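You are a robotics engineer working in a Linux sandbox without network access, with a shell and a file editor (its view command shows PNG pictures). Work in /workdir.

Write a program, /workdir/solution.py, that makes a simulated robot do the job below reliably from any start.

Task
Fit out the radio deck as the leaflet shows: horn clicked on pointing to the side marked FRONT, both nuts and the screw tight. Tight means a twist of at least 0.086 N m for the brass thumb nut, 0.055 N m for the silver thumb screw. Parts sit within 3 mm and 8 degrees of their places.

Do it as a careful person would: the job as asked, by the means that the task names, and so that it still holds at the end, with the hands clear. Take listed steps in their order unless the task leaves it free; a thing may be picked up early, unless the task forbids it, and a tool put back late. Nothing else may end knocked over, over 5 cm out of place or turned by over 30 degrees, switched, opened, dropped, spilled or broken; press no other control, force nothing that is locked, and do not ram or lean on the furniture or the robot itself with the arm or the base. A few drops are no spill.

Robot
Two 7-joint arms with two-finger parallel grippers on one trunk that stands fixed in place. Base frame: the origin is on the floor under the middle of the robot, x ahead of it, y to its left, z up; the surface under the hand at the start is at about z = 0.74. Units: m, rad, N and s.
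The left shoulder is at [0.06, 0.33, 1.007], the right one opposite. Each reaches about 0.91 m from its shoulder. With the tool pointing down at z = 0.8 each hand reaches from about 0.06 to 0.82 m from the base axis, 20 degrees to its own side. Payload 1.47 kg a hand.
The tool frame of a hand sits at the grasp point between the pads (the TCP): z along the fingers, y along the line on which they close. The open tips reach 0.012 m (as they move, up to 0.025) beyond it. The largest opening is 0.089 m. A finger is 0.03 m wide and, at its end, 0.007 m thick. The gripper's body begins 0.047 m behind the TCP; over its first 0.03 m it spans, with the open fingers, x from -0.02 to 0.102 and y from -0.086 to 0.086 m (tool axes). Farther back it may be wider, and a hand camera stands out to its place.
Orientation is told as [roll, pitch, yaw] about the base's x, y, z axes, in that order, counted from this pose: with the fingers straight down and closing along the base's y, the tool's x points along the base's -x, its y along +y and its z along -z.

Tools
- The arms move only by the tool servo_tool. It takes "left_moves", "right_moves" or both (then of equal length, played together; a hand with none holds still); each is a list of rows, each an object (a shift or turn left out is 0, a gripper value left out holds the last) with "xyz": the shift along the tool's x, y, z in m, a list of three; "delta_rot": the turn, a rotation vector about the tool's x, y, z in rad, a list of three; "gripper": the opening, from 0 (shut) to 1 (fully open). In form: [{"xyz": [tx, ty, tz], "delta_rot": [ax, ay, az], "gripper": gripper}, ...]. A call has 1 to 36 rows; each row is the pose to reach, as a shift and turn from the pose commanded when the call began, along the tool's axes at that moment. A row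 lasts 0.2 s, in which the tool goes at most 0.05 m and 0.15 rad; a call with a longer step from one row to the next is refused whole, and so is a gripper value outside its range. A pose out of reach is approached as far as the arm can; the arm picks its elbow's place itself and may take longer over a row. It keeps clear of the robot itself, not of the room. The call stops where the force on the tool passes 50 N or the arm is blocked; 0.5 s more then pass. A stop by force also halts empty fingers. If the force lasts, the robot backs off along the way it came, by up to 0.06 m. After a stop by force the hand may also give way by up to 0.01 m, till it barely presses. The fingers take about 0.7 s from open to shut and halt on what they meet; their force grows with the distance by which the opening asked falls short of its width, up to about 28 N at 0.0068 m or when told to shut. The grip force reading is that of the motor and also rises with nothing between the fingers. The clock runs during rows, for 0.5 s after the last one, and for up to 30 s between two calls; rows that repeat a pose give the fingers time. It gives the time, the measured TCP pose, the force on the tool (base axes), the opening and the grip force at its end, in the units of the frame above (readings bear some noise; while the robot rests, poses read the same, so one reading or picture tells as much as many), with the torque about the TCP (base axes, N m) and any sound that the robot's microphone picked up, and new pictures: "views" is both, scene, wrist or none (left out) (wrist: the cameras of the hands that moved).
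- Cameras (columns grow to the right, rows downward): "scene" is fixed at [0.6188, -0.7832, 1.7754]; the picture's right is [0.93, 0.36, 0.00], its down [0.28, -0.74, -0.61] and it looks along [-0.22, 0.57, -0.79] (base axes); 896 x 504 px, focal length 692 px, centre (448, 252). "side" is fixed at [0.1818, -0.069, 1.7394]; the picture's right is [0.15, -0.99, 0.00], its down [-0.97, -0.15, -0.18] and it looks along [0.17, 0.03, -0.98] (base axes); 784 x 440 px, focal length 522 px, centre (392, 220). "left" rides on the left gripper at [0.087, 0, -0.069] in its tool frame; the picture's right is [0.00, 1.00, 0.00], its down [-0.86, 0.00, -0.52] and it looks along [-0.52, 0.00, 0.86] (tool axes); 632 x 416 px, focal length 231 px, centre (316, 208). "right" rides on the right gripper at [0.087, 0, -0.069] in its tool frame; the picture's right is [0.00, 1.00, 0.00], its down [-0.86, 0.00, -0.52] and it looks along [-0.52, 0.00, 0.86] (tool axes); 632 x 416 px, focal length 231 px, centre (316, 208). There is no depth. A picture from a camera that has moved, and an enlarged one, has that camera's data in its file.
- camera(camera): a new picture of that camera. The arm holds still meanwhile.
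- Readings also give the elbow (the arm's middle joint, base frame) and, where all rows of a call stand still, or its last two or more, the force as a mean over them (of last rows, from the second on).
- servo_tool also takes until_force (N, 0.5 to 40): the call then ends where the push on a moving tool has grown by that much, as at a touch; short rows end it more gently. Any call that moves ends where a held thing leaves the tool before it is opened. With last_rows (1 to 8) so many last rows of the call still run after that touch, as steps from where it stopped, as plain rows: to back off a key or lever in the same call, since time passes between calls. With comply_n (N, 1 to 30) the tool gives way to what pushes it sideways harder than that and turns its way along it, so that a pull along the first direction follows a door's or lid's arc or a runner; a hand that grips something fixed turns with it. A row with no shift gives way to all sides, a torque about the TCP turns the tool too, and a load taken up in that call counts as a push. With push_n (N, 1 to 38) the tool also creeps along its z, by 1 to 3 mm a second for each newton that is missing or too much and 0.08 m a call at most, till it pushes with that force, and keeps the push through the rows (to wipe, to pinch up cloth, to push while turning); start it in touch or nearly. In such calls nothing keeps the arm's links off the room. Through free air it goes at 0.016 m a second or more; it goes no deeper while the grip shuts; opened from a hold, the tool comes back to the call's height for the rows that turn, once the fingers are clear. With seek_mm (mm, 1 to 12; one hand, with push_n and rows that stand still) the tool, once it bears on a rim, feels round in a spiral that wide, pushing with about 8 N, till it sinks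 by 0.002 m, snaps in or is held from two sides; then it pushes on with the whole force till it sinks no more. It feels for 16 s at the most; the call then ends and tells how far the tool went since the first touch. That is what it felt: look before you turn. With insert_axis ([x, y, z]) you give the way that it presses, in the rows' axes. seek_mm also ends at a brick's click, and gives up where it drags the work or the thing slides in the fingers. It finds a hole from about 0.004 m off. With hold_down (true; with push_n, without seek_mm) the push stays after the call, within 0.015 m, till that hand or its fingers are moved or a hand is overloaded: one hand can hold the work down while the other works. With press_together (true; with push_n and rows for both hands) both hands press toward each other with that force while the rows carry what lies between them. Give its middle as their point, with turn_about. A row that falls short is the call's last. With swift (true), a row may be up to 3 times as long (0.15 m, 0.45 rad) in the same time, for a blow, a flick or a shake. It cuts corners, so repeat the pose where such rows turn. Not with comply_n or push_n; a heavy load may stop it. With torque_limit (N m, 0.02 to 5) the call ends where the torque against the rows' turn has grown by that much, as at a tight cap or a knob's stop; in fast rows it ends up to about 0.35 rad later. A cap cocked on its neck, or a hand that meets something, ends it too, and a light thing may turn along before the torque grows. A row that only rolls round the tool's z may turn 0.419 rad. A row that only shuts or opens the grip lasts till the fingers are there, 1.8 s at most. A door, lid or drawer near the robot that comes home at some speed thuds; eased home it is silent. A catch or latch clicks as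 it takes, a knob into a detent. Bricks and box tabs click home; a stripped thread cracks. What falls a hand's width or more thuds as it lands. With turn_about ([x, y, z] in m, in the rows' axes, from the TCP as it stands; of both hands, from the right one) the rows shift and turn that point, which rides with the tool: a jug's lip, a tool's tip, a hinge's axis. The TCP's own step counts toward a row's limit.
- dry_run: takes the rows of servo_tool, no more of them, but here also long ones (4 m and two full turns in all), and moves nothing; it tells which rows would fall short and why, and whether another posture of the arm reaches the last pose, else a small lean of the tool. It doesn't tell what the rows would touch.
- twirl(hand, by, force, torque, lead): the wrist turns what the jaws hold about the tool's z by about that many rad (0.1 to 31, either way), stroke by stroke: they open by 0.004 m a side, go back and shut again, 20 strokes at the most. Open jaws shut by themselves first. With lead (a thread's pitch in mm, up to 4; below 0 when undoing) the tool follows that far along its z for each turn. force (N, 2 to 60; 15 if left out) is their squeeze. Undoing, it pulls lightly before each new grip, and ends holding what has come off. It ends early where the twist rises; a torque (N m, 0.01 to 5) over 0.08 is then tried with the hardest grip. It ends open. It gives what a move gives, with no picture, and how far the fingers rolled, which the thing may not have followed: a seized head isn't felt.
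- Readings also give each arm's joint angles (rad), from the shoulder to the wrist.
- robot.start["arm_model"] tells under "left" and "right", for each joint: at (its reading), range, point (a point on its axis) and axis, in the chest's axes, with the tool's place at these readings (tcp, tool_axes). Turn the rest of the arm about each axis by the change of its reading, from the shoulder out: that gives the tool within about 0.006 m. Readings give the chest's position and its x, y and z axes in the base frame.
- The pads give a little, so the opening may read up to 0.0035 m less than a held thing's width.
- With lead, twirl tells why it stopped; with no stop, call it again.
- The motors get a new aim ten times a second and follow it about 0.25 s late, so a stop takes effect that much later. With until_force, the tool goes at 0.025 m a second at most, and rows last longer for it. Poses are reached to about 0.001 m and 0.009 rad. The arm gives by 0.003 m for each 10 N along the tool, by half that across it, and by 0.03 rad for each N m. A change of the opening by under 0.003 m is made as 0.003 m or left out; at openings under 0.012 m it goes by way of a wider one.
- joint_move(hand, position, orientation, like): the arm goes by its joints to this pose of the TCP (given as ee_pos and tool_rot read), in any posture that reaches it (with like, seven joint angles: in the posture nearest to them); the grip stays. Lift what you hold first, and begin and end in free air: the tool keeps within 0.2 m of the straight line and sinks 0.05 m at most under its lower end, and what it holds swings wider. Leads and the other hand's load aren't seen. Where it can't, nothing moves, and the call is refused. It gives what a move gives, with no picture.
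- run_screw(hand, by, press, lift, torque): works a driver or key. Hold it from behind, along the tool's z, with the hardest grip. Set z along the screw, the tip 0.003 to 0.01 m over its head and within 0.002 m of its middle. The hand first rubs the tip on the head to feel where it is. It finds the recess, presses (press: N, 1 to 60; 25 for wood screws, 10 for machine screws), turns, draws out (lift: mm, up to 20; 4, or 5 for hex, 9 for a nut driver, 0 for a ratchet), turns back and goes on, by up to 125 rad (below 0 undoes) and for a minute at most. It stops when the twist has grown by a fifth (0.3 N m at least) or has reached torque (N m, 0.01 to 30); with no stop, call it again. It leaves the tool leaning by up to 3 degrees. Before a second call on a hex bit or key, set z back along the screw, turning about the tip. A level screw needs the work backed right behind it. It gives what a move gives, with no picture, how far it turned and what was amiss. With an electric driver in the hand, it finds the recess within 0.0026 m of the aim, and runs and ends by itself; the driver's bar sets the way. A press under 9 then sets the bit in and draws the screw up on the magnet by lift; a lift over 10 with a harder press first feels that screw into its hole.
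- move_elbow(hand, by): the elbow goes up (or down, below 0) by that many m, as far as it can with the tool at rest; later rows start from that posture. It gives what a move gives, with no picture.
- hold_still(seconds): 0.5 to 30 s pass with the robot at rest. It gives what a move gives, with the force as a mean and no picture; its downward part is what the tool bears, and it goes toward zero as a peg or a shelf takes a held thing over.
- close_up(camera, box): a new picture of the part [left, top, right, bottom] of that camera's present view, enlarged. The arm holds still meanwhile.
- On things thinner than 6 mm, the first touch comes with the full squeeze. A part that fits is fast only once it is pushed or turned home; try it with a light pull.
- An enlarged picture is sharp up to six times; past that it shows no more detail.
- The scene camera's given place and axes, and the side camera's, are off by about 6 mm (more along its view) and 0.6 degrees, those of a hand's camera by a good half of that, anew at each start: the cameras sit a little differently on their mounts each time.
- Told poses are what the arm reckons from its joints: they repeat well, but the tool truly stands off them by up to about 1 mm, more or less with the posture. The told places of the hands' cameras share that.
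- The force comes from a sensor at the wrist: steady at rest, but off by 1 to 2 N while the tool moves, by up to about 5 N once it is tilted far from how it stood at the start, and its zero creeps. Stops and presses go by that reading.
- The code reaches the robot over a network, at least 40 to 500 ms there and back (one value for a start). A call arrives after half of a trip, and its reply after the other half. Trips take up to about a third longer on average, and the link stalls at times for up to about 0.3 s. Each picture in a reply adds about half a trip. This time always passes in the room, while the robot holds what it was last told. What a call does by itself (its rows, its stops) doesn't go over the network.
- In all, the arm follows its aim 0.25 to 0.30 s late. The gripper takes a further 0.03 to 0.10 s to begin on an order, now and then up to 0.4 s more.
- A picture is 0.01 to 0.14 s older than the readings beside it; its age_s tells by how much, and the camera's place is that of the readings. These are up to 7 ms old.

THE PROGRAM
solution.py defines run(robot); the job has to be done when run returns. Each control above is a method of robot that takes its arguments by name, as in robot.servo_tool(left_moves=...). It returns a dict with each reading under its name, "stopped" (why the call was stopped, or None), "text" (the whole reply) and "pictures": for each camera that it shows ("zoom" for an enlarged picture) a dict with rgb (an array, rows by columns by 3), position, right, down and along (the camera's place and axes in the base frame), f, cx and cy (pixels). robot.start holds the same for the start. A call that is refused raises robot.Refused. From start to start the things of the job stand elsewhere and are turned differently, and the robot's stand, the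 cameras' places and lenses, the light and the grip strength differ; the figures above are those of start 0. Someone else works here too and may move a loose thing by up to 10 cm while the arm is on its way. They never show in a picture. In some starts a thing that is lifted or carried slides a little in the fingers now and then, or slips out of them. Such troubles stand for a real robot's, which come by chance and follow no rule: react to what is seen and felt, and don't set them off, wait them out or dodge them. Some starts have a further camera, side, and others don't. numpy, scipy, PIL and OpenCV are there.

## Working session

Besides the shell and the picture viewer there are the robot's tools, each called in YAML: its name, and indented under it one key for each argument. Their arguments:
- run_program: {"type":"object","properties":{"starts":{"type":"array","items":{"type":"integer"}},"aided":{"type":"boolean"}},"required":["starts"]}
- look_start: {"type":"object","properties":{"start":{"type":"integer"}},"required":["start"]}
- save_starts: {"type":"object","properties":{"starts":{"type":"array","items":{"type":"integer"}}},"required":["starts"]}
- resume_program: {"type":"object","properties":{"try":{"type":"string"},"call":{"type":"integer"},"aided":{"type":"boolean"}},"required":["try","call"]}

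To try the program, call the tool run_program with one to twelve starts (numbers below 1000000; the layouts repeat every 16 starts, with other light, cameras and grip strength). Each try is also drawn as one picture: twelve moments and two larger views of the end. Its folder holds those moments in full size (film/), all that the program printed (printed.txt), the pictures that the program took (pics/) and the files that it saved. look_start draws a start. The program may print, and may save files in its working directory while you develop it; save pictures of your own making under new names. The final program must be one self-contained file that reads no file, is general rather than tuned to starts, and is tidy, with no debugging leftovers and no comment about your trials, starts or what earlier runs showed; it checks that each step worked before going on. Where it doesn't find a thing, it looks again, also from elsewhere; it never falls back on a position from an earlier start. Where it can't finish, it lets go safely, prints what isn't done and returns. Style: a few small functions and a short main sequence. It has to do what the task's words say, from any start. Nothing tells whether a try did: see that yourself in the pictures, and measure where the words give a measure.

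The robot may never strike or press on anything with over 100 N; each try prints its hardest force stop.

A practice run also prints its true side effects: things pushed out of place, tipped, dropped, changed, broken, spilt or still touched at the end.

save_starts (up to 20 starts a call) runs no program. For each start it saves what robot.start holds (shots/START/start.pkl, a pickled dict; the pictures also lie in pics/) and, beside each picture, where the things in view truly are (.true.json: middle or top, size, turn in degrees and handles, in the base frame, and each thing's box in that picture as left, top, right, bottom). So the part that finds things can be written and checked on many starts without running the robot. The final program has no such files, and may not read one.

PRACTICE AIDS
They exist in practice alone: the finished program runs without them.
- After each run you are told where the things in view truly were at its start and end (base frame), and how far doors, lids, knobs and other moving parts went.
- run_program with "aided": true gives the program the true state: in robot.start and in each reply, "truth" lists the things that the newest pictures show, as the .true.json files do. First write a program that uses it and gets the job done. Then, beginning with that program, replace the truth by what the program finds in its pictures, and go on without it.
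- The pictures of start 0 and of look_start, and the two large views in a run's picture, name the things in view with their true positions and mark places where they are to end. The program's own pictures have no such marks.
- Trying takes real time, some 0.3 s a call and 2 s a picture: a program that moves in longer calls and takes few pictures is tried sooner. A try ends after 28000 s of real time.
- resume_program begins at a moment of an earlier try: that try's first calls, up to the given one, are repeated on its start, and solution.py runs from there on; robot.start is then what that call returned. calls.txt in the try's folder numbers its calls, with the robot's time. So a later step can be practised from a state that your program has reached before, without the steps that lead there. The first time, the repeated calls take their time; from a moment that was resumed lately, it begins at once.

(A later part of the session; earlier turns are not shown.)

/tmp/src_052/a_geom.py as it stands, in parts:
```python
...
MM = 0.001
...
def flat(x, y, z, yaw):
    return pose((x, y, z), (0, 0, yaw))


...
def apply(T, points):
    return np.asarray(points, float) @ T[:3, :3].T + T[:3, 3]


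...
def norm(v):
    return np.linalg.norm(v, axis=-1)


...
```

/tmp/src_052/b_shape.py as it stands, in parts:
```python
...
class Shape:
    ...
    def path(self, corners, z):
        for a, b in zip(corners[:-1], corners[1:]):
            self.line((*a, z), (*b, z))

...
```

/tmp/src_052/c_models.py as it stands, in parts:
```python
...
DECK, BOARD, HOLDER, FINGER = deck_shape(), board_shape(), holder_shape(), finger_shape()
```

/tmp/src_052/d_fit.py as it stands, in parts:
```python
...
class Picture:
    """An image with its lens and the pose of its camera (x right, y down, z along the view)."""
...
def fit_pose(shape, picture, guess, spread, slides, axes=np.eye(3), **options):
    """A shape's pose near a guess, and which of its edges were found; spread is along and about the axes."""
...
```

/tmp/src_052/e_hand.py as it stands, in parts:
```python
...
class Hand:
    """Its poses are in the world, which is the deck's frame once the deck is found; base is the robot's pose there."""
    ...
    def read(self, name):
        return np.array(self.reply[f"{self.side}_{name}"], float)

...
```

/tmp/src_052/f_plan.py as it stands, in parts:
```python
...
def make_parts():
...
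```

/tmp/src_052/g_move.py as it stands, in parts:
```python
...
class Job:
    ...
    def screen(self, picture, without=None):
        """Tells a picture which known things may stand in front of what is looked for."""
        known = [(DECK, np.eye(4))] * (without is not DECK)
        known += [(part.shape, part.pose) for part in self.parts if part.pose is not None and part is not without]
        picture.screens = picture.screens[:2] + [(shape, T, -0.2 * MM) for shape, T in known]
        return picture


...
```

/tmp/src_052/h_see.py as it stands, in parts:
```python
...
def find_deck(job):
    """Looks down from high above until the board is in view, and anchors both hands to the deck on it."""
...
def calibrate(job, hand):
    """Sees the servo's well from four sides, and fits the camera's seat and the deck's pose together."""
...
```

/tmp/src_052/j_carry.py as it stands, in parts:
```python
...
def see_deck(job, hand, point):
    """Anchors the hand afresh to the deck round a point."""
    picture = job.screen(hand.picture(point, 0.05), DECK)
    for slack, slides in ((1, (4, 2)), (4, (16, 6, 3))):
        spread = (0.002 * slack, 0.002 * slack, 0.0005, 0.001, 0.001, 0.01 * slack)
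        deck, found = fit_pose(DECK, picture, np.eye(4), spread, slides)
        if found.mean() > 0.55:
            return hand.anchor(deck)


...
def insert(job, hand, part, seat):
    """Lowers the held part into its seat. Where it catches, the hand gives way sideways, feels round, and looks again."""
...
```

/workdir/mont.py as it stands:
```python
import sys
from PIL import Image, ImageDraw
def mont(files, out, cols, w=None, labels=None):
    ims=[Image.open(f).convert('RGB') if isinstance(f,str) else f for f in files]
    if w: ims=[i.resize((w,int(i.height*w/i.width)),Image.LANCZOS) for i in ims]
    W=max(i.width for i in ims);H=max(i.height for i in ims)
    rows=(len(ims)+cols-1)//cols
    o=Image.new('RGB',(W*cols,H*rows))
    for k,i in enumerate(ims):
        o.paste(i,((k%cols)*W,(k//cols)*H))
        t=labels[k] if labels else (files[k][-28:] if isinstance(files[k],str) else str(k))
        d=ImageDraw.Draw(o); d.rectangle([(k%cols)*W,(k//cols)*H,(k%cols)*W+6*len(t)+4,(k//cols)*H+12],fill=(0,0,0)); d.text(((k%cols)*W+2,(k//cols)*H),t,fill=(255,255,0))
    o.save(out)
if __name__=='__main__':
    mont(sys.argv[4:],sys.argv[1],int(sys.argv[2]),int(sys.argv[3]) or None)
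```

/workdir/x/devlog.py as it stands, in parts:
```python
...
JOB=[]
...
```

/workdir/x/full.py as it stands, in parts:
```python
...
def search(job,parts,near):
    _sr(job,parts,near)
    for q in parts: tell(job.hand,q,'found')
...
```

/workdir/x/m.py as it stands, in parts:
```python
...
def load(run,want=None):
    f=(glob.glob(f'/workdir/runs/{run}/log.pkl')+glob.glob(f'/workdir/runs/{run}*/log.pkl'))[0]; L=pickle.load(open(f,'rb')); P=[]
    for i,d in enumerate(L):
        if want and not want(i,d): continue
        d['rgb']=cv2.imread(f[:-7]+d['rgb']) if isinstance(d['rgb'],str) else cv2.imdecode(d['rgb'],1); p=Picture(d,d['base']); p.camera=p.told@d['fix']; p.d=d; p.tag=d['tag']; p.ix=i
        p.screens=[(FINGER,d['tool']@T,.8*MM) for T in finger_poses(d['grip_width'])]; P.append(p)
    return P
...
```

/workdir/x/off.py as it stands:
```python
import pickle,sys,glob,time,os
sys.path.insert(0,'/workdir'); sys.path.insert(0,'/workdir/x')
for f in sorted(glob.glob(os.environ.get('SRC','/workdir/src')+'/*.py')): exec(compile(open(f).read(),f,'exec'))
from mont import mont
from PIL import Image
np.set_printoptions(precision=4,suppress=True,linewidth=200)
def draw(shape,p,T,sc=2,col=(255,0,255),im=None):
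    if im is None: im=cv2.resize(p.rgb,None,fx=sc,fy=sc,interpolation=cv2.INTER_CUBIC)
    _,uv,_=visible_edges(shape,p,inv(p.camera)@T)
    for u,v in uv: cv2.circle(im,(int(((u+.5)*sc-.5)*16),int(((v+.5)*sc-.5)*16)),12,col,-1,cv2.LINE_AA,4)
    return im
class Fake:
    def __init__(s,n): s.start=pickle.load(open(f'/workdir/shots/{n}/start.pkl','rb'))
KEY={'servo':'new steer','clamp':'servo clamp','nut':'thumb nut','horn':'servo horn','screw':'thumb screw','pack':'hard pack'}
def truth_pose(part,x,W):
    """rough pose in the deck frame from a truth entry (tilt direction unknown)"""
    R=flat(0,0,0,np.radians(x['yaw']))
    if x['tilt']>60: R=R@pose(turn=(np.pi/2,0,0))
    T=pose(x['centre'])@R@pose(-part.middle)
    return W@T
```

```bash
cd /workdir; ls runs/052_start75 | head; cat runs/052_start75/printed.txt | head; head -5 runs/052_start75/calls.txt | cut -c1-300; ls runs/052_start75/pics | wc -l; ls runs/052_start75/film; python - <<'E'
from PIL import Image
ims=[Image.open(f'/workdir/runs/052_start{s}/film.png') for s in (75,)]
print(ims[0].size)
E
```

```text
calls.txt
film
film.png
pics
printed.txt
solution.py
1 1.2 s servo_tool
2 7.0 s servo_tool
3 10.5 s servo_tool
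4 11.6 s servo_tool
5 13.0 s servo_tool
322
00_0s.png
01_40s.png
02_84s.png
03_149s.png
04_239s.png
05_372s.png
06_516s.png
07_714s.png
08_928s.png
09_1144s.png
10_1346s.png
11_1507s.png
(1280, 1000)
```

View /workdir/runs/052_start75/film.png

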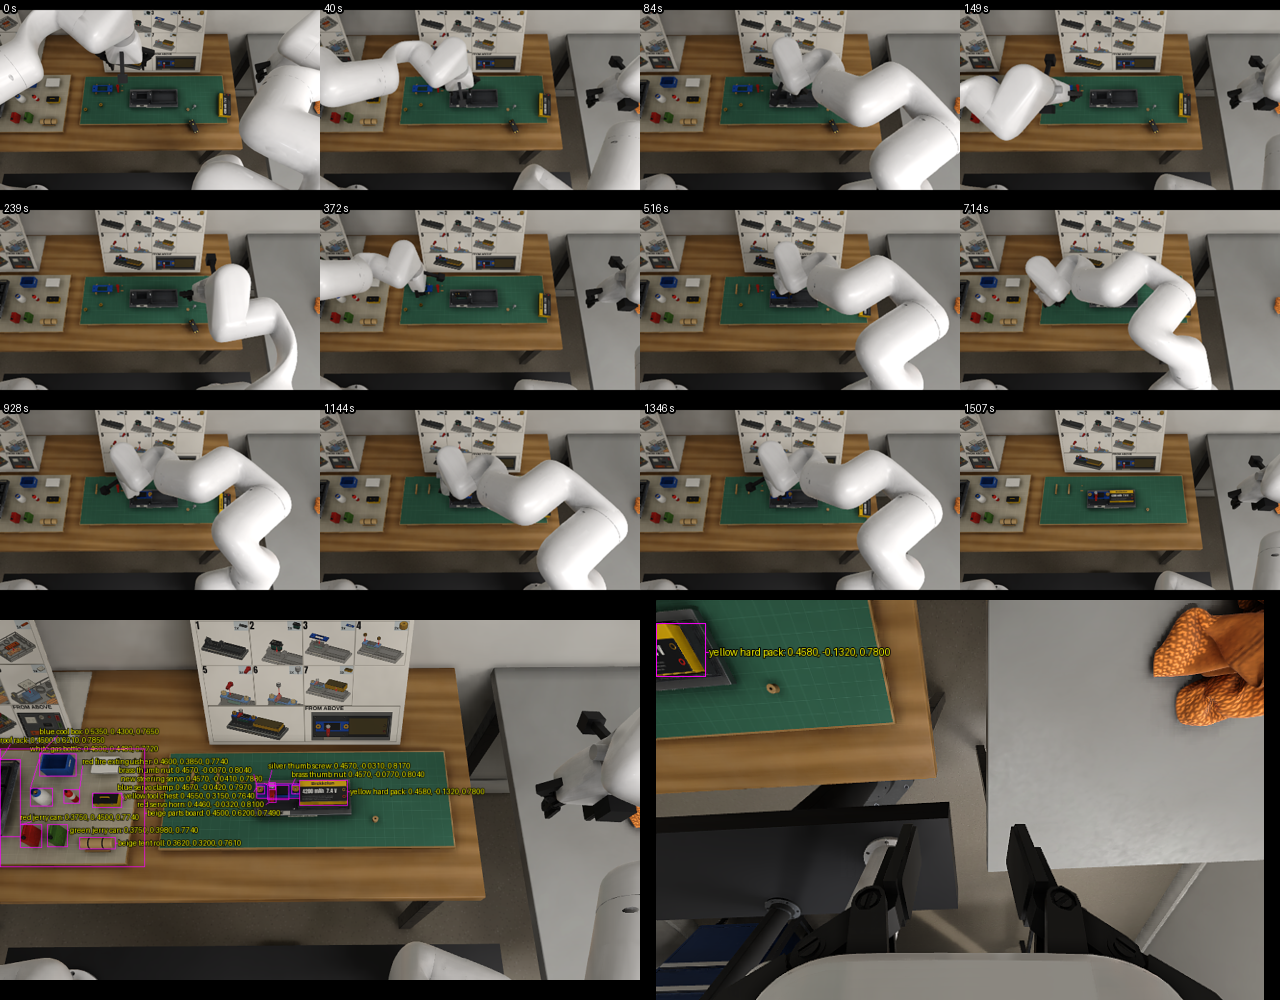

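```bash
cd /workdir && ls runs/052_start75/pics | head -4; cat > x/t35.py <<'E'
exec(open('/workdir/x/off.py').read())
import json
run=sys.argv[1]; G=flat(float(sys.argv[2]),float(sys.argv[3]),0.75,-np.pi/2)
for f in sorted(glob.glob(f'/workdir/runs/{run}/pics/*.json'),key=lambda f:int(os.path.basename(f).split('_')[0])):
    d=json.load(open(f)); d=d.get('camera',d) if isinstance(d.get('camera'),dict) else d
    try:
        d['rgb']=np.array(Image.open(f[:-5]+'.png').convert('RGB')); p=Picture(d)
    except Exception as e: print(f,list(d),e); break
    if d['f']>700: continue
    T,found=fit_pose(DECK,p,G,(0.008,0.008,0.001,0.002,0.002,0.03),(16,6,3))
    if len(found)>250 and found.mean()>0.5: print(os.path.basename(f)[:-5],(T[:2,3]*1e3).round(0),round(found.mean(),2),end=' | ')
E
python x/t35.py 052_start75 0.46 -0.1
```

```text
000_left.json
000_left.png
000_right.json
000_right.png
000_left [462. -97.] 0.73 | 000_scene [ 460. -102.] 0.79 | 000_side [455. -99.] 0.77 | 000_right [ 461. -103.] 0.65 | 012_zoom [ 457. -101.] 0.75 | 014_left [ 457. -100.] 0.76 | 033_zoom [ 460. -102.] 0.6 | 053_zoom [459. -96.] 0.54 | 064_zoom [ 461. -104.] 0.69 | 084_zoom [ 456. -100.] 0.68 | 100_zoom [ 456. -101.] 0.61 | 118_zoom [ 458. -106.] 0.57 | 219_zoom [459. -99.] 0.62 | 589_zoom [ 458. -101.] 0.54 | 
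```

```bash
cd /workdir && sed -i "s/if d\['f'\]>700: continue/if int(os.path.basename(f).split('_')[0])<120 or d['f']>1000: continue/; s/len(found)>250 and found.mean()>0.5/len(found)>150 and found.mean()>0.4/" x/t35.py && python x/t35.py 052_start75 0.458 -0.095; echo; awk '{printf "%s:%s ",$1,substr($4,1,3)}' runs/052_start75/calls.txt | tr ' ' '\n' | grep -E "twi|joi" | tr '\n' ' '
```

```text
143_zoom [ 457. -118.] 0.41 | 151_zoom [458. -99.] 0.48 | 154_zoom [458. -99.] 0.48 | 163_zoom [ 457. -106.] 0.42 | 166_zoom [458. -98.] 0.64 | 167_zoom [458. -98.] 0.63 | 196_zoom [459. -99.] 0.41 | 197_zoom [ 459. -100.] 0.41 | 219_zoom [459. -99.] 0.6 | 263_zoom [461. -98.] 0.42 | 268_zoom [461. -98.] 0.41 | 332_zoom [461. -99.] 0.45 | 564_zoom [ 459. -104.] 0.41 | 589_zoom [ 458. -102.] 0.48 | 592_zoom [ 457. -103.] 0.52 | 597_zoom [ 460. -103.] 0.42 | 607_zoom [ 462. -103.] 0.42 | 667_zoom [ 460. -103.] 0.43 | 712_zoom [ 460. -103.] 0.43 | 728_zoom [461. -93.] 0.41 | 731_zoom [461. -88.] 0.41 | 745_zoom [ 455. -100.] 0.46 | 748_zoom [460. -99.] 0.42 | 751_zoom [461. -95.] 0.46 | 754_zoom [460. -84.] 0.42 | 757_zoom [460. -83.] 0.42 | 760_zoom [458. -76.] 0.42 | 769_zoom [ 456. -115.] 0.55 | 770_zoom [ 456. -112.] 0.41 | 
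285:twi 491:twi 652:twi 
```

```bash
cd /workdir && tail -62 runs/052_start75/calls.txt | awk '{printf "%s:%s:%s ",$1,$2,$4}'; python - <<'E'
import glob,os,sys,json
sys.path.insert(0,'/workdir')
from mont import mont
from PIL import Image
fs=sorted([f for f in glob.glob('/workdir/runs/052_start75/pics/*.png') if int(os.path.basename(f).split('_')[0])>=725])
print([os.path.basename(f) for f in fs])
mont([Image.open(f).convert('RGB') for f in fs[-24:]],'/workdir/v/a.png',5,380,labels=[os.path.basename(f) for f in fs[-24:]])
E
```

```text
656:1417.0:close_up 657:1417.7:close_up 658:1419.8:servo_tool 659:1424.9:servo_tool 660:1426.1:servo_tool 661:1426.7:close_up 662:1428.5:servo_tool 663:1430.8:servo_tool 664:1432.7:servo_tool 665:1434.8:servo_tool 666:1435.2:close_up 667:1437.2:servo_tool 668:1442.8:servo_tool 669:1444.3:servo_tool 670:1444.7:close_up 671:1445.8:close_up 672:1447.3:servo_tool 673:1447.6:close_up 674:1448.7:close_up 675:1450.3:servo_tool 676:1450.7:close_up 677:1451.8:close_up 678:1453.2:servo_tool 679:1453.7:close_up 680:1454.7:close_up 681:1456.3:servo_tool 682:1456.7:close_up 683:1457.8:close_up 684:1459.2:servo_tool 685:1460.5:servo_tool 686:1463.6:servo_tool 687:1464.8:servo_tool 688:1465.2:close_up 689:1467.3:servo_tool 690:1467.8:close_up 691:1468.8:close_up 692:1470.2:servo_tool 693:1470.6:close_up 694:1471.7:close_up 695:1473.2:servo_tool 696:1473.6:close_up 697:1474.6:close_up 698:1476.3:servo_tool 699:1476.7:close_up 700:1477.7:close_up 701:1479.2:servo_tool 702:1479.7:close_up 703:1480.6:close_up 704:1482.1:servo_tool 705:1483.4:servo_tool 706:1486.4:servo_tool 707:1487.7:servo_tool 708:1488.2:close_up 709:1490.1:servo_tool 710:1491.8:servo_tool 711:1492.1:close_up 712:1492.8:close_up 713:1496.2:servo_tool 714:1502.1:servo_tool 715:1504.2:servo_tool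 716:1505.8:move_elbow 717:1506.9:servo_tool ['727_zoom.png', '728_zoom.png', '730_zoom.png', '731_zoom.png', '733_zoom.png', '734_zoom.png', '736_zoom.png', '737_zoom.png', '739_zoom.png', '740_zoom.png', '745_zoom.png', '747_zoom.png', '748_zoom.png', '750_zoom.png', '751_zoom.png', '753_zoom.png', '754_zoom.png', '756_zoom.png', '757_zoom.png', '759_zoom.png', '760_zoom.png', '765_zoom.png', '769_zoom.png', '770_zoom.png']
```

View /workdir/v/a.png

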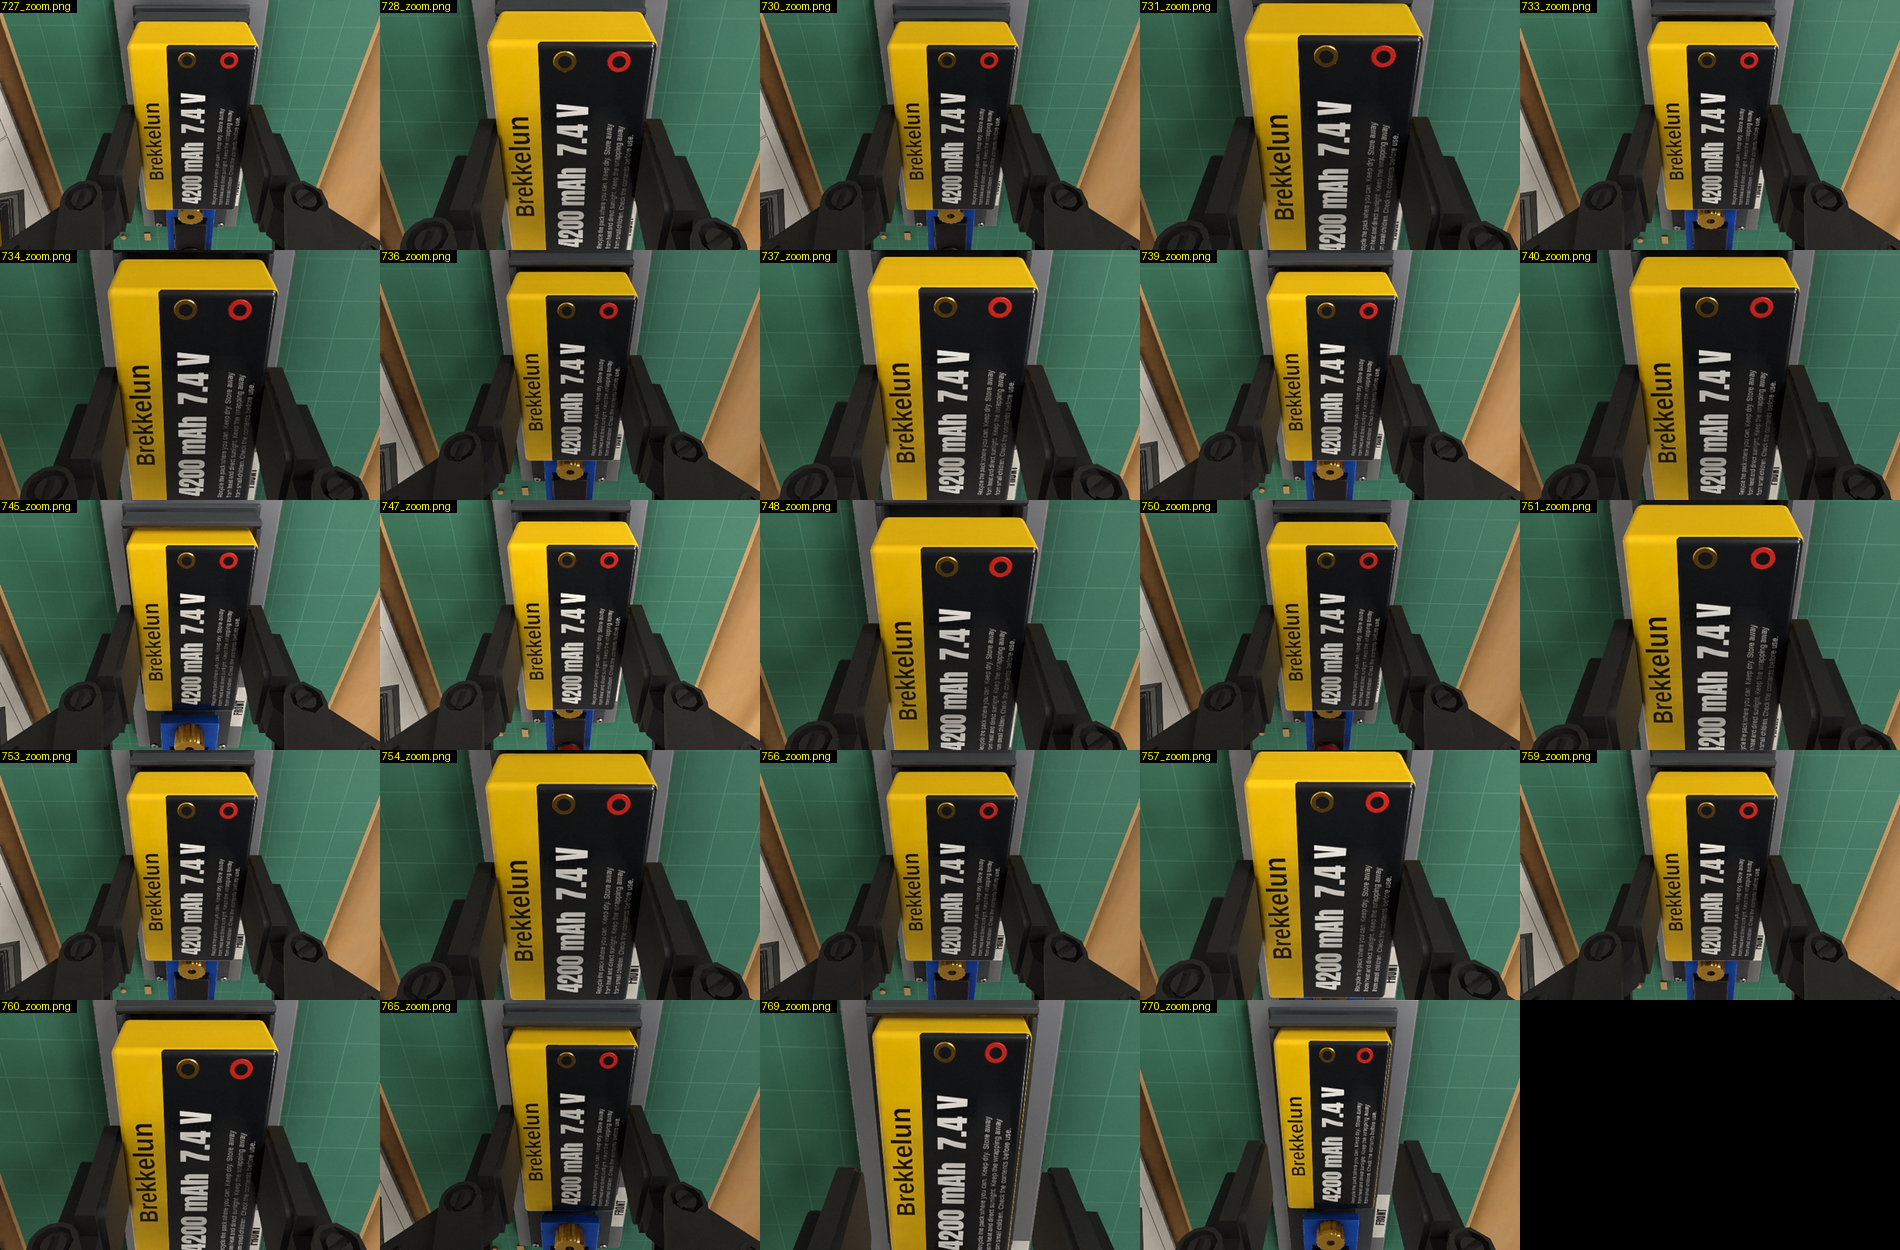

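```bash
cd /workdir && cat > x/t36.py <<'E'
"""deck fits while the pack is held: shift found in the narrow close-up vs in the wider one just before"""
exec(open('/workdir/x/m.py').read().split("if __name__")[0])
import multiprocessing as mp
PS={p.name:p for p in make_parts()}
def fit(p,grow,pack=None):
    p.screens=p.screens[:2]+[(PS[n].shape,T if n!='pack' or pack is None else pack,grow if n=='pack' else -0.2*MM) for n,T,s in p.d['parts'] if T is not None]
    for slack, slides in ((1, (4, 2)), (4, (16, 6, 3))):
        spread = (0.002 * slack, 0.002 * slack, 0.0005, 0.001, 0.001, 0.01 * slack)
        deck, found = fit_pose(DECK, p, np.eye(4), spread, slides)
        if found.mean() > 0.55: return f'{deck[0,3]*1e3:5.1f}/{slack}/{found.mean():.2f}'
    return '   --/-/'+f'{found.mean():.2f}'
def one(run):
    L=pickle.load(open(f'/workdir/runs/{run}/log.pkl','rb')); o=[]
    for i,d in enumerate(L):
        if d['tag']=='see_deck' and L[i-1]['tag']=='see_held' and L[i-1]['fits'] and L[i-1]['fits'][0][0]=='pack':
            a,b=load(run,lambda k,d:k in(i-1,i)); pack=[T for n,T,s in b.d['parts'] if n=='pack'][0]
            o.append(f"{run} {i} narrow {fit(b,-0.2*MM)} grown {fit(b,1.5*MM)} wide {fit(a,-0.2*MM,pack)} wide+grown {fit(a,1.5*MM,pack)}")
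    return o
if __name__=='__main__':
    cv2.setNumThreads(1)
    runs=[f.split('/')[3] for f in sorted(glob.glob('/workdir/runs/04[35]*/log.pkl')+glob.glob('/workdir/runs/051*/log.pkl'))]
    R=sum(mp.Pool(2).map(one,runs,1),[]); open('/tmp/t36.txt','w').write('\n'.join(R))
    import re
    for k,name in enumerate(('narrow','grown','wide','wide+grown')):
        v=[re.findall(r'(-?[\d.]+|--)/(.)/',l)[k] for l in R]; x=np.array([float(a) for a,b in v if a!='--'])
        print(name,len(v),'none',sum(a=='--' for a,b in v),'2nd stage',sum(b=='4' for a,b in v),'|x| pct',np.percentile(abs(x),[50,90,97,100]).round(1))
E
timeout 560 python x/t36.py; awk '{split($0,a,"narrow"); split(a[2],b,"/"); if (b[1]+0>1.5||b[1]+0<-1.5) print}' /tmp/t36.txt | head -30
```

```text
narrow 199 none 1 2nd stage 0 |x| pct [0.1 0.9 2.1 3.4]
grown 199 none 0 2nd stage 1 |x| pct [0.1 0.6 1.6 2.5]
wide 199 none 5 2nd stage 1 |x| pct [0.2 1.1 1.9 2.6]
wide+grown 199 none 4 2nd stage 0 |x| pct [0.2 0.8 1.6 2.1]
043_start38 137 narrow  -2.1/1/0.89 grown  -2.1/1/0.91 wide  -2.1/1/0.75 wide+grown  -0.6/1/0.74
043_start40 132 narrow  -2.3/1/0.65 grown  -1.0/1/0.85 wide  -0.9/1/0.82 wide+grown  -0.8/1/0.83
043_start43 133 narrow  -1.9/1/0.84 grown   0.2/1/0.76 wide  -1.6/1/0.83 wide+grown   0.1/1/0.79
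045_start50 147 narrow  -3.4/1/0.81 grown  -1.5/1/0.80 wide  -1.3/1/0.68 wide+grown  -1.5/1/0.70
045_start50 149 narrow   1.9/1/0.72 grown  -0.0/1/0.82 wide   2.2/1/0.81 wide+grown  -0.1/1/0.72
045_start51 147 narrow  -2.3/1/0.64 grown  -2.5/1/0.87 wide   0.0/1/0.72 wide+grown   0.0/1/0.78
045_start52 124 narrow  -2.0/1/0.77 grown  -2.0/1/0.72 wide    --/-/0.45 wide+grown  -1.1/1/0.66
045_start53 169 narrow  -3.2/1/0.66 grown  -1.5/1/0.72 wide  -2.4/1/0.63 wide+grown  -0.7/1/0.78
045_start53 171 narrow   2.5/1/0.88 grown   0.1/1/0.87 wide   2.6/1/0.77 wide+grown   0.2/1/0.67
045_start56 126 narrow  -1.6/1/0.75 grown  -1.9/1/0.86 wide   0.1/1/0.66 wide+grown   0.2/1/0.72
045_start59 126 narrow  -2.1/1/0.81 grown   0.2/1/0.55 wide  -1.5/1/0.74 wide+grown   0.3/1/0.65
051_start11 213 narrow  -2.2/1/0.65 grown  -0.5/1/0.83 wide  -0.3/1/0.76 wide+grown  -0.3/1/0.76
051_start4 185 narrow  -1.8/1/0.78 grown  -1.7/1/0.75 wide  -2.6/4/0.61 wide+grown  -0.9/1/0.75
051_start4 189 narrow   2.1/1/0.88 grown   1.6/1/0.62 wide   2.1/1/0.78 wide+grown   2.1/1/0.79
```

```bash
cd /workdir && cat > x/t37.py <<'E'
"""deck fits while any other part is held: with and without a margin round the held part"""
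exec(open('/workdir/x/m.py').read().split("if __name__")[0])
import multiprocessing as mp
PS={p.name:p for p in make_parts()}
def fit(p,grow,name):
    p.screens=p.screens[:2]+[(PS[n].shape,T,grow if n.split()[-1]==name else -0.2*MM) for n,T,s in p.d['parts'] if T is not None]
    deck, found = fit_pose(DECK, p, np.eye(4), (0.002, 0.002, 0.0005, 0.001, 0.001, 0.01), (4,2))
    q=np.array([-.048,0,.05]); return norm((apply(deck,q)-q)[:2])*1e3,found.mean(),len(found)
def one(run):
    L=pickle.load(open(f'/workdir/runs/{run}/log.pkl','rb')); o=[]
    for i,d in enumerate(L):
        if d['tag']=='see_deck' and L[i-1]['tag']=='see_held' and L[i-1]['fits'] and L[i-1]['fits'][0][0]!='pack':
            n=L[i-1]['fits'][0][0].split()[-1]; b=load(run,lambda k,d:k==i)[0]
            o.append((n,*fit(b,-0.2*MM,n),*fit(b,1.5*MM,n)))
    return o
if __name__=='__main__':
    cv2.setNumThreads(1)
    runs=[f.split('/')[3] for f in sorted(glob.glob('/workdir/runs/045*/log.pkl'))]
    R=sum(mp.Pool(2).map(one,runs,1),[])
    for n in ('servo','clamp','nut','horn','screw'):
        v=np.array([r[1:] for r in R if r[0]==n]); print(n,len(v))
        for k in (0,3): print('   shift',np.percentile(v[:,k],[50,90,100]).round(2),'share',np.percentile(v[:,k+1],[0,10,50]).round(2),'n',np.percentile(v[:,k+2],[0,50]))
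E
timeout 560 python x/t37.py
```

```text
servo 57
   shift [0.18 0.34 0.76] share [0.71 0.75 0.85] n [456. 524.]
   shift [0.18 0.34 0.74] share [0.7  0.73 0.85] n [428. 482.]
clamp 67
   shift [0.19 0.63 1.28] share [0.65 0.7  0.76] n [357. 402.]
   shift [0.2  0.53 1.29] share [0.66 0.72 0.78] n [267. 335.]
nut 118
   shift [0.21 0.45 1.18] share [0.55 0.62 0.76] n [257. 659.]
   shift [0.22 0.45 1.19] share [0.56 0.61 0.76] n [257.  656.5]
horn 65
   shift [0.19 0.5  0.81] share [0.58 0.62 0.69] n [195. 495.]
   shift [0.19 0.49 0.81] share [0.58 0.62 0.69] n [185. 495.]
screw 52
   shift [0.24 0.68 1.52] share [0.72 0.74 0.79] n [230. 455.]
   shift [0.24 0.68 1.52] share [0.72 0.74 0.79] n [230. 454.]
```

```bash
cd /workdir && python - <<'E'
s=open('src/g_move.py').read()
old=s[s.index("        known = [(DECK, np.eye(4))]"):s.index("        return picture\n")]
new='''        known = [(DECK, np.eye(4), -0.2 * MM)] * (without is not DECK)
        known += [(part.shape, part.pose, -0.2 * MM if part.held is None else 1.5 * MM)
                  for part in self.parts if part.pose is not None and part is not without]
        picture.screens = picture.screens[:2] + known
'''
s=s.replace(old,new); open('src/g_move.py','w').write(s)
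s=open('src/j_carry.py').read()
s=s.replace('''    """Anchors the hand afresh to the deck round a point."""
    picture = job.screen(hand.picture(point, 0.05), DECK)
''','''    """Anchors the hand afresh to the deck round a point. Over the tray the view is wider, for the pack hides it."""
    picture = job.screen(hand.picture(point, 0.08 if point[0] > 0.02 else 0.05), DECK)
''')
open('src/j_carry.py','w').write(s)
E
diff -r /tmp/src_052 src
cat > x/packonly.py <<'E'
_an=Hand.anchor
def _anchor(self,deck):
    _an(self,deck)
    if JOB[0].parts[6].held is not None or JOB[0].parts[6].seated or JOB[0].parts[1].done: SH.append(round(deck[0,3]*1e3,1))
Hand.anchor=_anchor
SH=[]
def assemble(job):
    servo, clamp, first_nut, second_nut, horn, screw, pack = job.parts
    find_deck(job)
    for hand in job.hands: calibrate(job, hand)
    search(job, [pack,servo,clamp], job.hand.tool[:3, 3])
    fit(job, servo); fit(job, clamp); SH.clear(); fit(job, pack)
    print('pack: shifts',*SH)
E
./mk.sh x/full.py x/packonly.py
```

```text
diff -r /tmp/src_052/g_move.py src/g_move.py
15,17c15,18
<         known = [(DECK, np.eye(4))] * (without is not DECK)
<         known += [(part.shape, part.pose) for part in self.parts if part.pose is not None and part is not without]
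<         picture.screens = picture.screens[:2] + [(shape, T, -0.2 * MM) for shape, T in known]
---
>         known = [(DECK, np.eye(4), -0.2 * MM)] * (without is not DECK)
>         known += [(part.shape, part.pose, -0.2 * MM if part.held is None else 1.5 * MM)
>                   for part in self.parts if part.pose is not None and part is not without]
>         picture.screens = picture.screens[:2] + known
diff -r /tmp/src_052/j_carry.py src/j_carry.py
134,135c134,135
<     """Anchors the hand afresh to the deck round a point."""
<     picture = job.screen(hand.picture(point, 0.05), DECK)
---
>     """Anchors the hand afresh to the deck round a point. Over the tray the view is wider, for the pack hides it."""
>     picture = job.screen(hand.picture(point, 0.08 if point[0] > 0.02 else 0.05), DECK)
```

run_program:
  starts: [75,50,53,4]
  aided: true

```text
start 75: the program ran to its end; ended at 373 s after 188 calls; force stops 0; side effects: none; picture: runs/053_start75/film.png
truly, at the start (base frame, m): new steering servo middle [0.336, -0.257, 0.768], turned -155.0 degrees; blue servo clamp middle [0.505, 0.116, 0.76], turned -90.0 degrees; yellow hard pack middle [0.425, -0.39, 0.762], turned -6.0 degrees; brass thumb nut middle [0.413, 0.179, 0.754], turned 14.0 degrees; brass thumb nut middle [0.433, 0.118, 0.754], turned -18.0 degrees; red servo horn middle [0.508, 0.052, 0.754], turned -81.0 degrees; silver thumb screw middle [0.42, -0.265, 0.756], turned -126.0 degrees; radio deck middle [0.46, -0.1, 0.778], turned -90.0 degrees; green parts board middle [0.46, -0.1, 0.749], turned -90.0 degrees; radio deck leaflet middle [0.686, -0.094, 0.873], turned -90.0 degrees; yellow tool chest middle [0.455, 0.315, 0.764], turned -90.0 degrees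; beige tent roll middle [0.362, 0.32, 0.761], turned -90.0 degrees
truly, at the end (base frame, m): new steering servo middle [0.46, -0.052, 0.788], turned -90.0 degrees; blue servo clamp middle [0.46, -0.051, 0.797], turned -90.0 degrees; yellow hard pack middle [0.46, -0.142, 0.78], turned -90.0 degrees; brass thumb nut middle [0.413, 0.179, 0.754], turned 14.0 degrees; brass thumb nut middle [0.433, 0.118, 0.754], turned -18.0 degrees; red servo horn middle [0.508, 0.052, 0.754], turned -81.0 degrees; silver thumb screw middle [0.42, -0.265, 0.756], turned -126.0 degrees; red jerry can middle [0.375, 0.45, 0.774], turned -90.0 degrees; green jerry can middle [0.375, 0.398, 0.774], turned -90.0 degrees; white gas bottle middle [0.46, 0.448, 0.772], turned -90.0 degrees; red fire extinguisher middle [0.46, 0.385, 0.774], turned -90.0 degrees; roof rack middle [0.45, 0.621, 0.785], turned -90.0 degrees; beige tent roll middle [0.362, 0.32, 0.761], turned -90.0 degrees; beige parts board middle [0.45, 0.62, 0.749], turned -90.0 degrees; blue cool box middle [0.535, 0.43, 0.765], turned -90.0 degrees; yellow tool chest middle [0.455, 0.315, 0.764], turned -90.0 degrees
pack: shifts -0.1 -1.2 0.1 1.1 -0.8 -0.3 | done 3 real 440

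start 50: the program ran to its end; ended at 307 s after 169 calls; force stops 0; side effects: none; picture: runs/053_start50/film.png
truly, at the start (base frame, m): new steering servo middle [0.708, 0.004, 0.772], turned 113.0 degrees; blue servo clamp middle [0.655, 0.166, 0.76], turned -90.0 degrees; yellow hard pack middle [0.476, -0.071, 0.759], turned 23.0 degrees; brass thumb nut middle [0.565, 0.22, 0.754], turned -90.0 degrees; brass thumb nut middle [0.565, 0.165, 0.754], turned -90.0 degrees; red servo horn middle [0.661, 0.085, 0.754], turned -90.0 degrees; silver thumb screw middle [0.581, -0.234, 0.756], turned -23.0 degrees; radio deck middle [0.61, -0.05, 0.778], turned -90.0 degrees; beige tent roll middle [0.512, 0.37, 0.761], turned -90.0 degrees; green parts board middle [0.61, -0.05, 0.749], turned -90.0 degrees; yellow tool chest middle [0.605, 0.365, 0.764], turned -90.0 degrees; green jerry can middle [0.525, 0.448, 0.774], turned -90.0 degrees; red fire extinguisher middle [0.61, 0.435, 0.774], turned -90.0 degrees; white cool box lid middle [0.685, 0.38, 0.757], turned -90.0 degrees
truly, at the end (base frame, m): new steering servo middle [0.61, -0.002, 0.788], turned -90.0 degrees; blue servo clamp middle [0.609, -0.001, 0.797], turned -90.0 degrees; yellow hard pack middle [0.609, -0.092, 0.78], turned -90.0 degrees; brass thumb nut middle [0.565, 0.22, 0.754], turned -90.0 degrees; brass thumb nut middle [0.565, 0.165, 0.754], turned -90.0 degrees; red servo horn middle [0.661, 0.085, 0.754], turned -90.0 degrees; silver thumb screw middle [0.581, -0.235, 0.756], turned -92.0 degrees; red jerry can middle [0.525, 0.5, 0.774], turned -90.0 degrees; green jerry can middle [0.525, 0.448, 0.774], turned -90.0 degrees; beige tent roll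 middle [0.512, 0.37, 0.761], turned -90.0 degrees; white gas bottle middle [0.61, 0.498, 0.772], turned -90.0 degrees; red fire extinguisher middle [0.61, 0.435, 0.774], turned -90.0 degrees; yellow tool chest middle [0.605, 0.365, 0.764], turned -90.0 degrees; roof rack middle [0.6, 0.671, 0.785], turned -90.0 degrees; beige parts board middle [0.6, 0.67, 0.749], turned -90.0 degrees; blue cool box middle [0.685, 0.48, 0.765], turned -90.0 degrees
pack: shifts 0.0 -0.0 -0.1 0.0 -1.0 | done 3 real 404

start 53: the program ran to its end; ended at 357 s after 224 calls; force stops 0; side effects: none; picture: runs/053_start53/film.png
truly, at the start (base frame, m): new steering servo middle [0.509, 0.248, 0.772], turned 154.0 degrees; blue servo clamp middle [0.505, 0.166, 0.76], turned -90.0 degrees; yellow hard pack middle [0.369, -0.274, 0.762], turned -52.0 degrees; brass thumb nut middle [0.299, 0.243, 0.744], turned 130.0 degrees; brass thumb nut middle [0.415, 0.165, 0.754], turned -90.0 degrees; red servo horn middle [0.498, 0.089, 0.755], turned 133.0 degrees; silver thumb screw middle [0.41, -0.19, 0.761], turned -90.0 degrees; radio deck leaflet middle [0.69, -0.033, 0.873], turned -91.0 degrees; radio deck middle [0.46, -0.05, 0.778], turned -90.0 degrees; green parts board middle [0.46, -0.05, 0.749], turned -90.0 degrees; yellow tool chest middle [0.455, 0.365, 0.764], turned -90.0 degrees; beige tent roll middle [0.362, 0.37, 0.761], turned -90.0 degrees; white cool box lid middle [0.535, 0.38, 0.757], turned -90.0 degrees; red fire extinguisher middle [0.46, 0.435, 0.774], turned -90.0 degrees; green jerry can middle [0.375, 0.448, 0.774], turned -90.0 degrees; red jerry can middle [0.375, 0.5, 0.774], turned -90.0 degrees
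truly, at the end (base frame, m): new steering servo middle [0.46, -0.002, 0.788], turned -90.0 degrees; blue servo clamp middle [0.459, -0.002, 0.797], turned -90.0 degrees; yellow hard pack middle [0.459, -0.092, 0.78], turned -90.0 degrees; brass thumb nut middle [0.299, 0.243, 0.744], turned 130.0 degrees; brass thumb nut middle [0.415, 0.165, 0.754], turned -90.0 degrees; red servo horn middle [0.497, 0.089, 0.755], turned 131.0 degrees; silver thumb screw middle [0.41, -0.19, 0.761], turned -90.0 degrees; red jerry can middle [0.375, 0.5, 0.774], turned -90.0 degrees; green jerry can middle [0.375, 0.448, 0.774], turned -90.0 degrees; white gas bottle middle [0.46, 0.498, 0.772], turned -90.0 degrees; red fire extinguisher middle [0.46, 0.435, 0.774], turned -90.0 degrees; beige tent roll middle [0.362, 0.37, 0.761], turned -90.0 degrees; yellow tool chest middle [0.455, 0.365, 0.764], turned -90.0 degrees; roof rack middle [0.45, 0.671, 0.785], turned -90.0 degrees; blue cool box middle [0.535, 0.48, 0.765], turned -90.0 degrees; beige parts board middle [0.45, 0.67, 0.749], turned -90.0 degrees
pack: shifts -1.5 0.7 -0.1 0.2 0.1 0.2 | done 3 real 462

start 4: the program ran to its end; ended at 400 s after 224 calls; force stops 0; side effects: none; picture: runs/053_start4/film.png
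truly, at the start (base frame, m): new steering servo middle [0.797, -0.071, 0.772], turned 39.0 degrees; blue servo clamp middle [0.755, 0.266, 0.76], turned -90.0 degrees; yellow hard pack middle [0.686, -0.217, 0.762], turned 0.0 degrees; brass thumb nut middle [0.665, 0.32, 0.754], turned -90.0 degrees; brass thumb nut middle [0.673, 0.21, 0.754], turned 0.0 degrees; red servo horn middle [0.761, 0.185, 0.754], turned -90.0 degrees; silver thumb screw middle [0.672, -0.121, 0.756], turned 114.0 degrees; red jerry can middle [0.625, 0.6, 0.774], turned -90.0 degrees; green jerry can middle [0.625, 0.548, 0.774], turned -90.0 degrees; beige tent roll middle [0.612, 0.47, 0.761], turned -90.0 degrees; white gas bottle middle [0.71, 0.598, 0.772], turned -90.0 degrees; roof rack middle [0.7, 0.771, 0.785], turned -90.0 degrees; red fire extinguisher middle [0.71, 0.535, 0.774], turned -90.0 degrees; beige parts board middle [0.7, 0.77, 0.749], turned -90.0 degrees; yellow tool chest middle [0.705, 0.465, 0.764], turned -90.0 degrees; blue cool box middle [0.785, 0.58, 0.765], turned -90.0 degrees
truly, at the end (base frame, m): new steering servo middle [0.71, 0.098, 0.788], turned -90.0 degrees; blue servo clamp middle [0.71, 0.098, 0.797], turned -90.0 degrees; yellow hard pack middle [0.709, 0.008, 0.78], turned -90.0 degrees; brass thumb nut middle [0.665, 0.32, 0.754], turned -90.0 degrees; brass thumb nut middle [0.673, 0.21, 0.754], turned 0.0 degrees; red servo horn middle [0.761, 0.185, 0.754], turned -90.0 degrees; silver thumb screw middle [0.673, -0.12, 0.756], turned 25.0 degrees; beige tent roll middle [0.612, 0.47, 0.761], turned -90.0 degrees; green jerry can middle [0.625, 0.548, 0.774], turned -90.0 degrees; red jerry can middle [0.625, 0.6, 0.774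], turned -90.0 degrees
pack: shifts -1.5 0.2 0.3 0.1 | done 3 real 504
```

```bash
cd /workdir && rm -rf /tmp/src_054 && cp -r src /tmp/src_054 && cat src/*.py > solution.py && python -m py_compile solution.py && grep -n "open(\|pickle\|truth\|import \|print(" solution.py; awk 'length>125' solution.py | wc -l
```

```text
2:from contextlib import suppress
3:from itertools import product
5:import cv2
6:import numpy as np
7:from scipy import ndimage
8:from scipy.spatial.transform import Rotation
1657:            print(f"{part.name}: {trouble}")
1685:        print(f"Stopped: {trouble}. Not done: {', '.join(part.name for part in job.parts if not part.done)}.")
2
```

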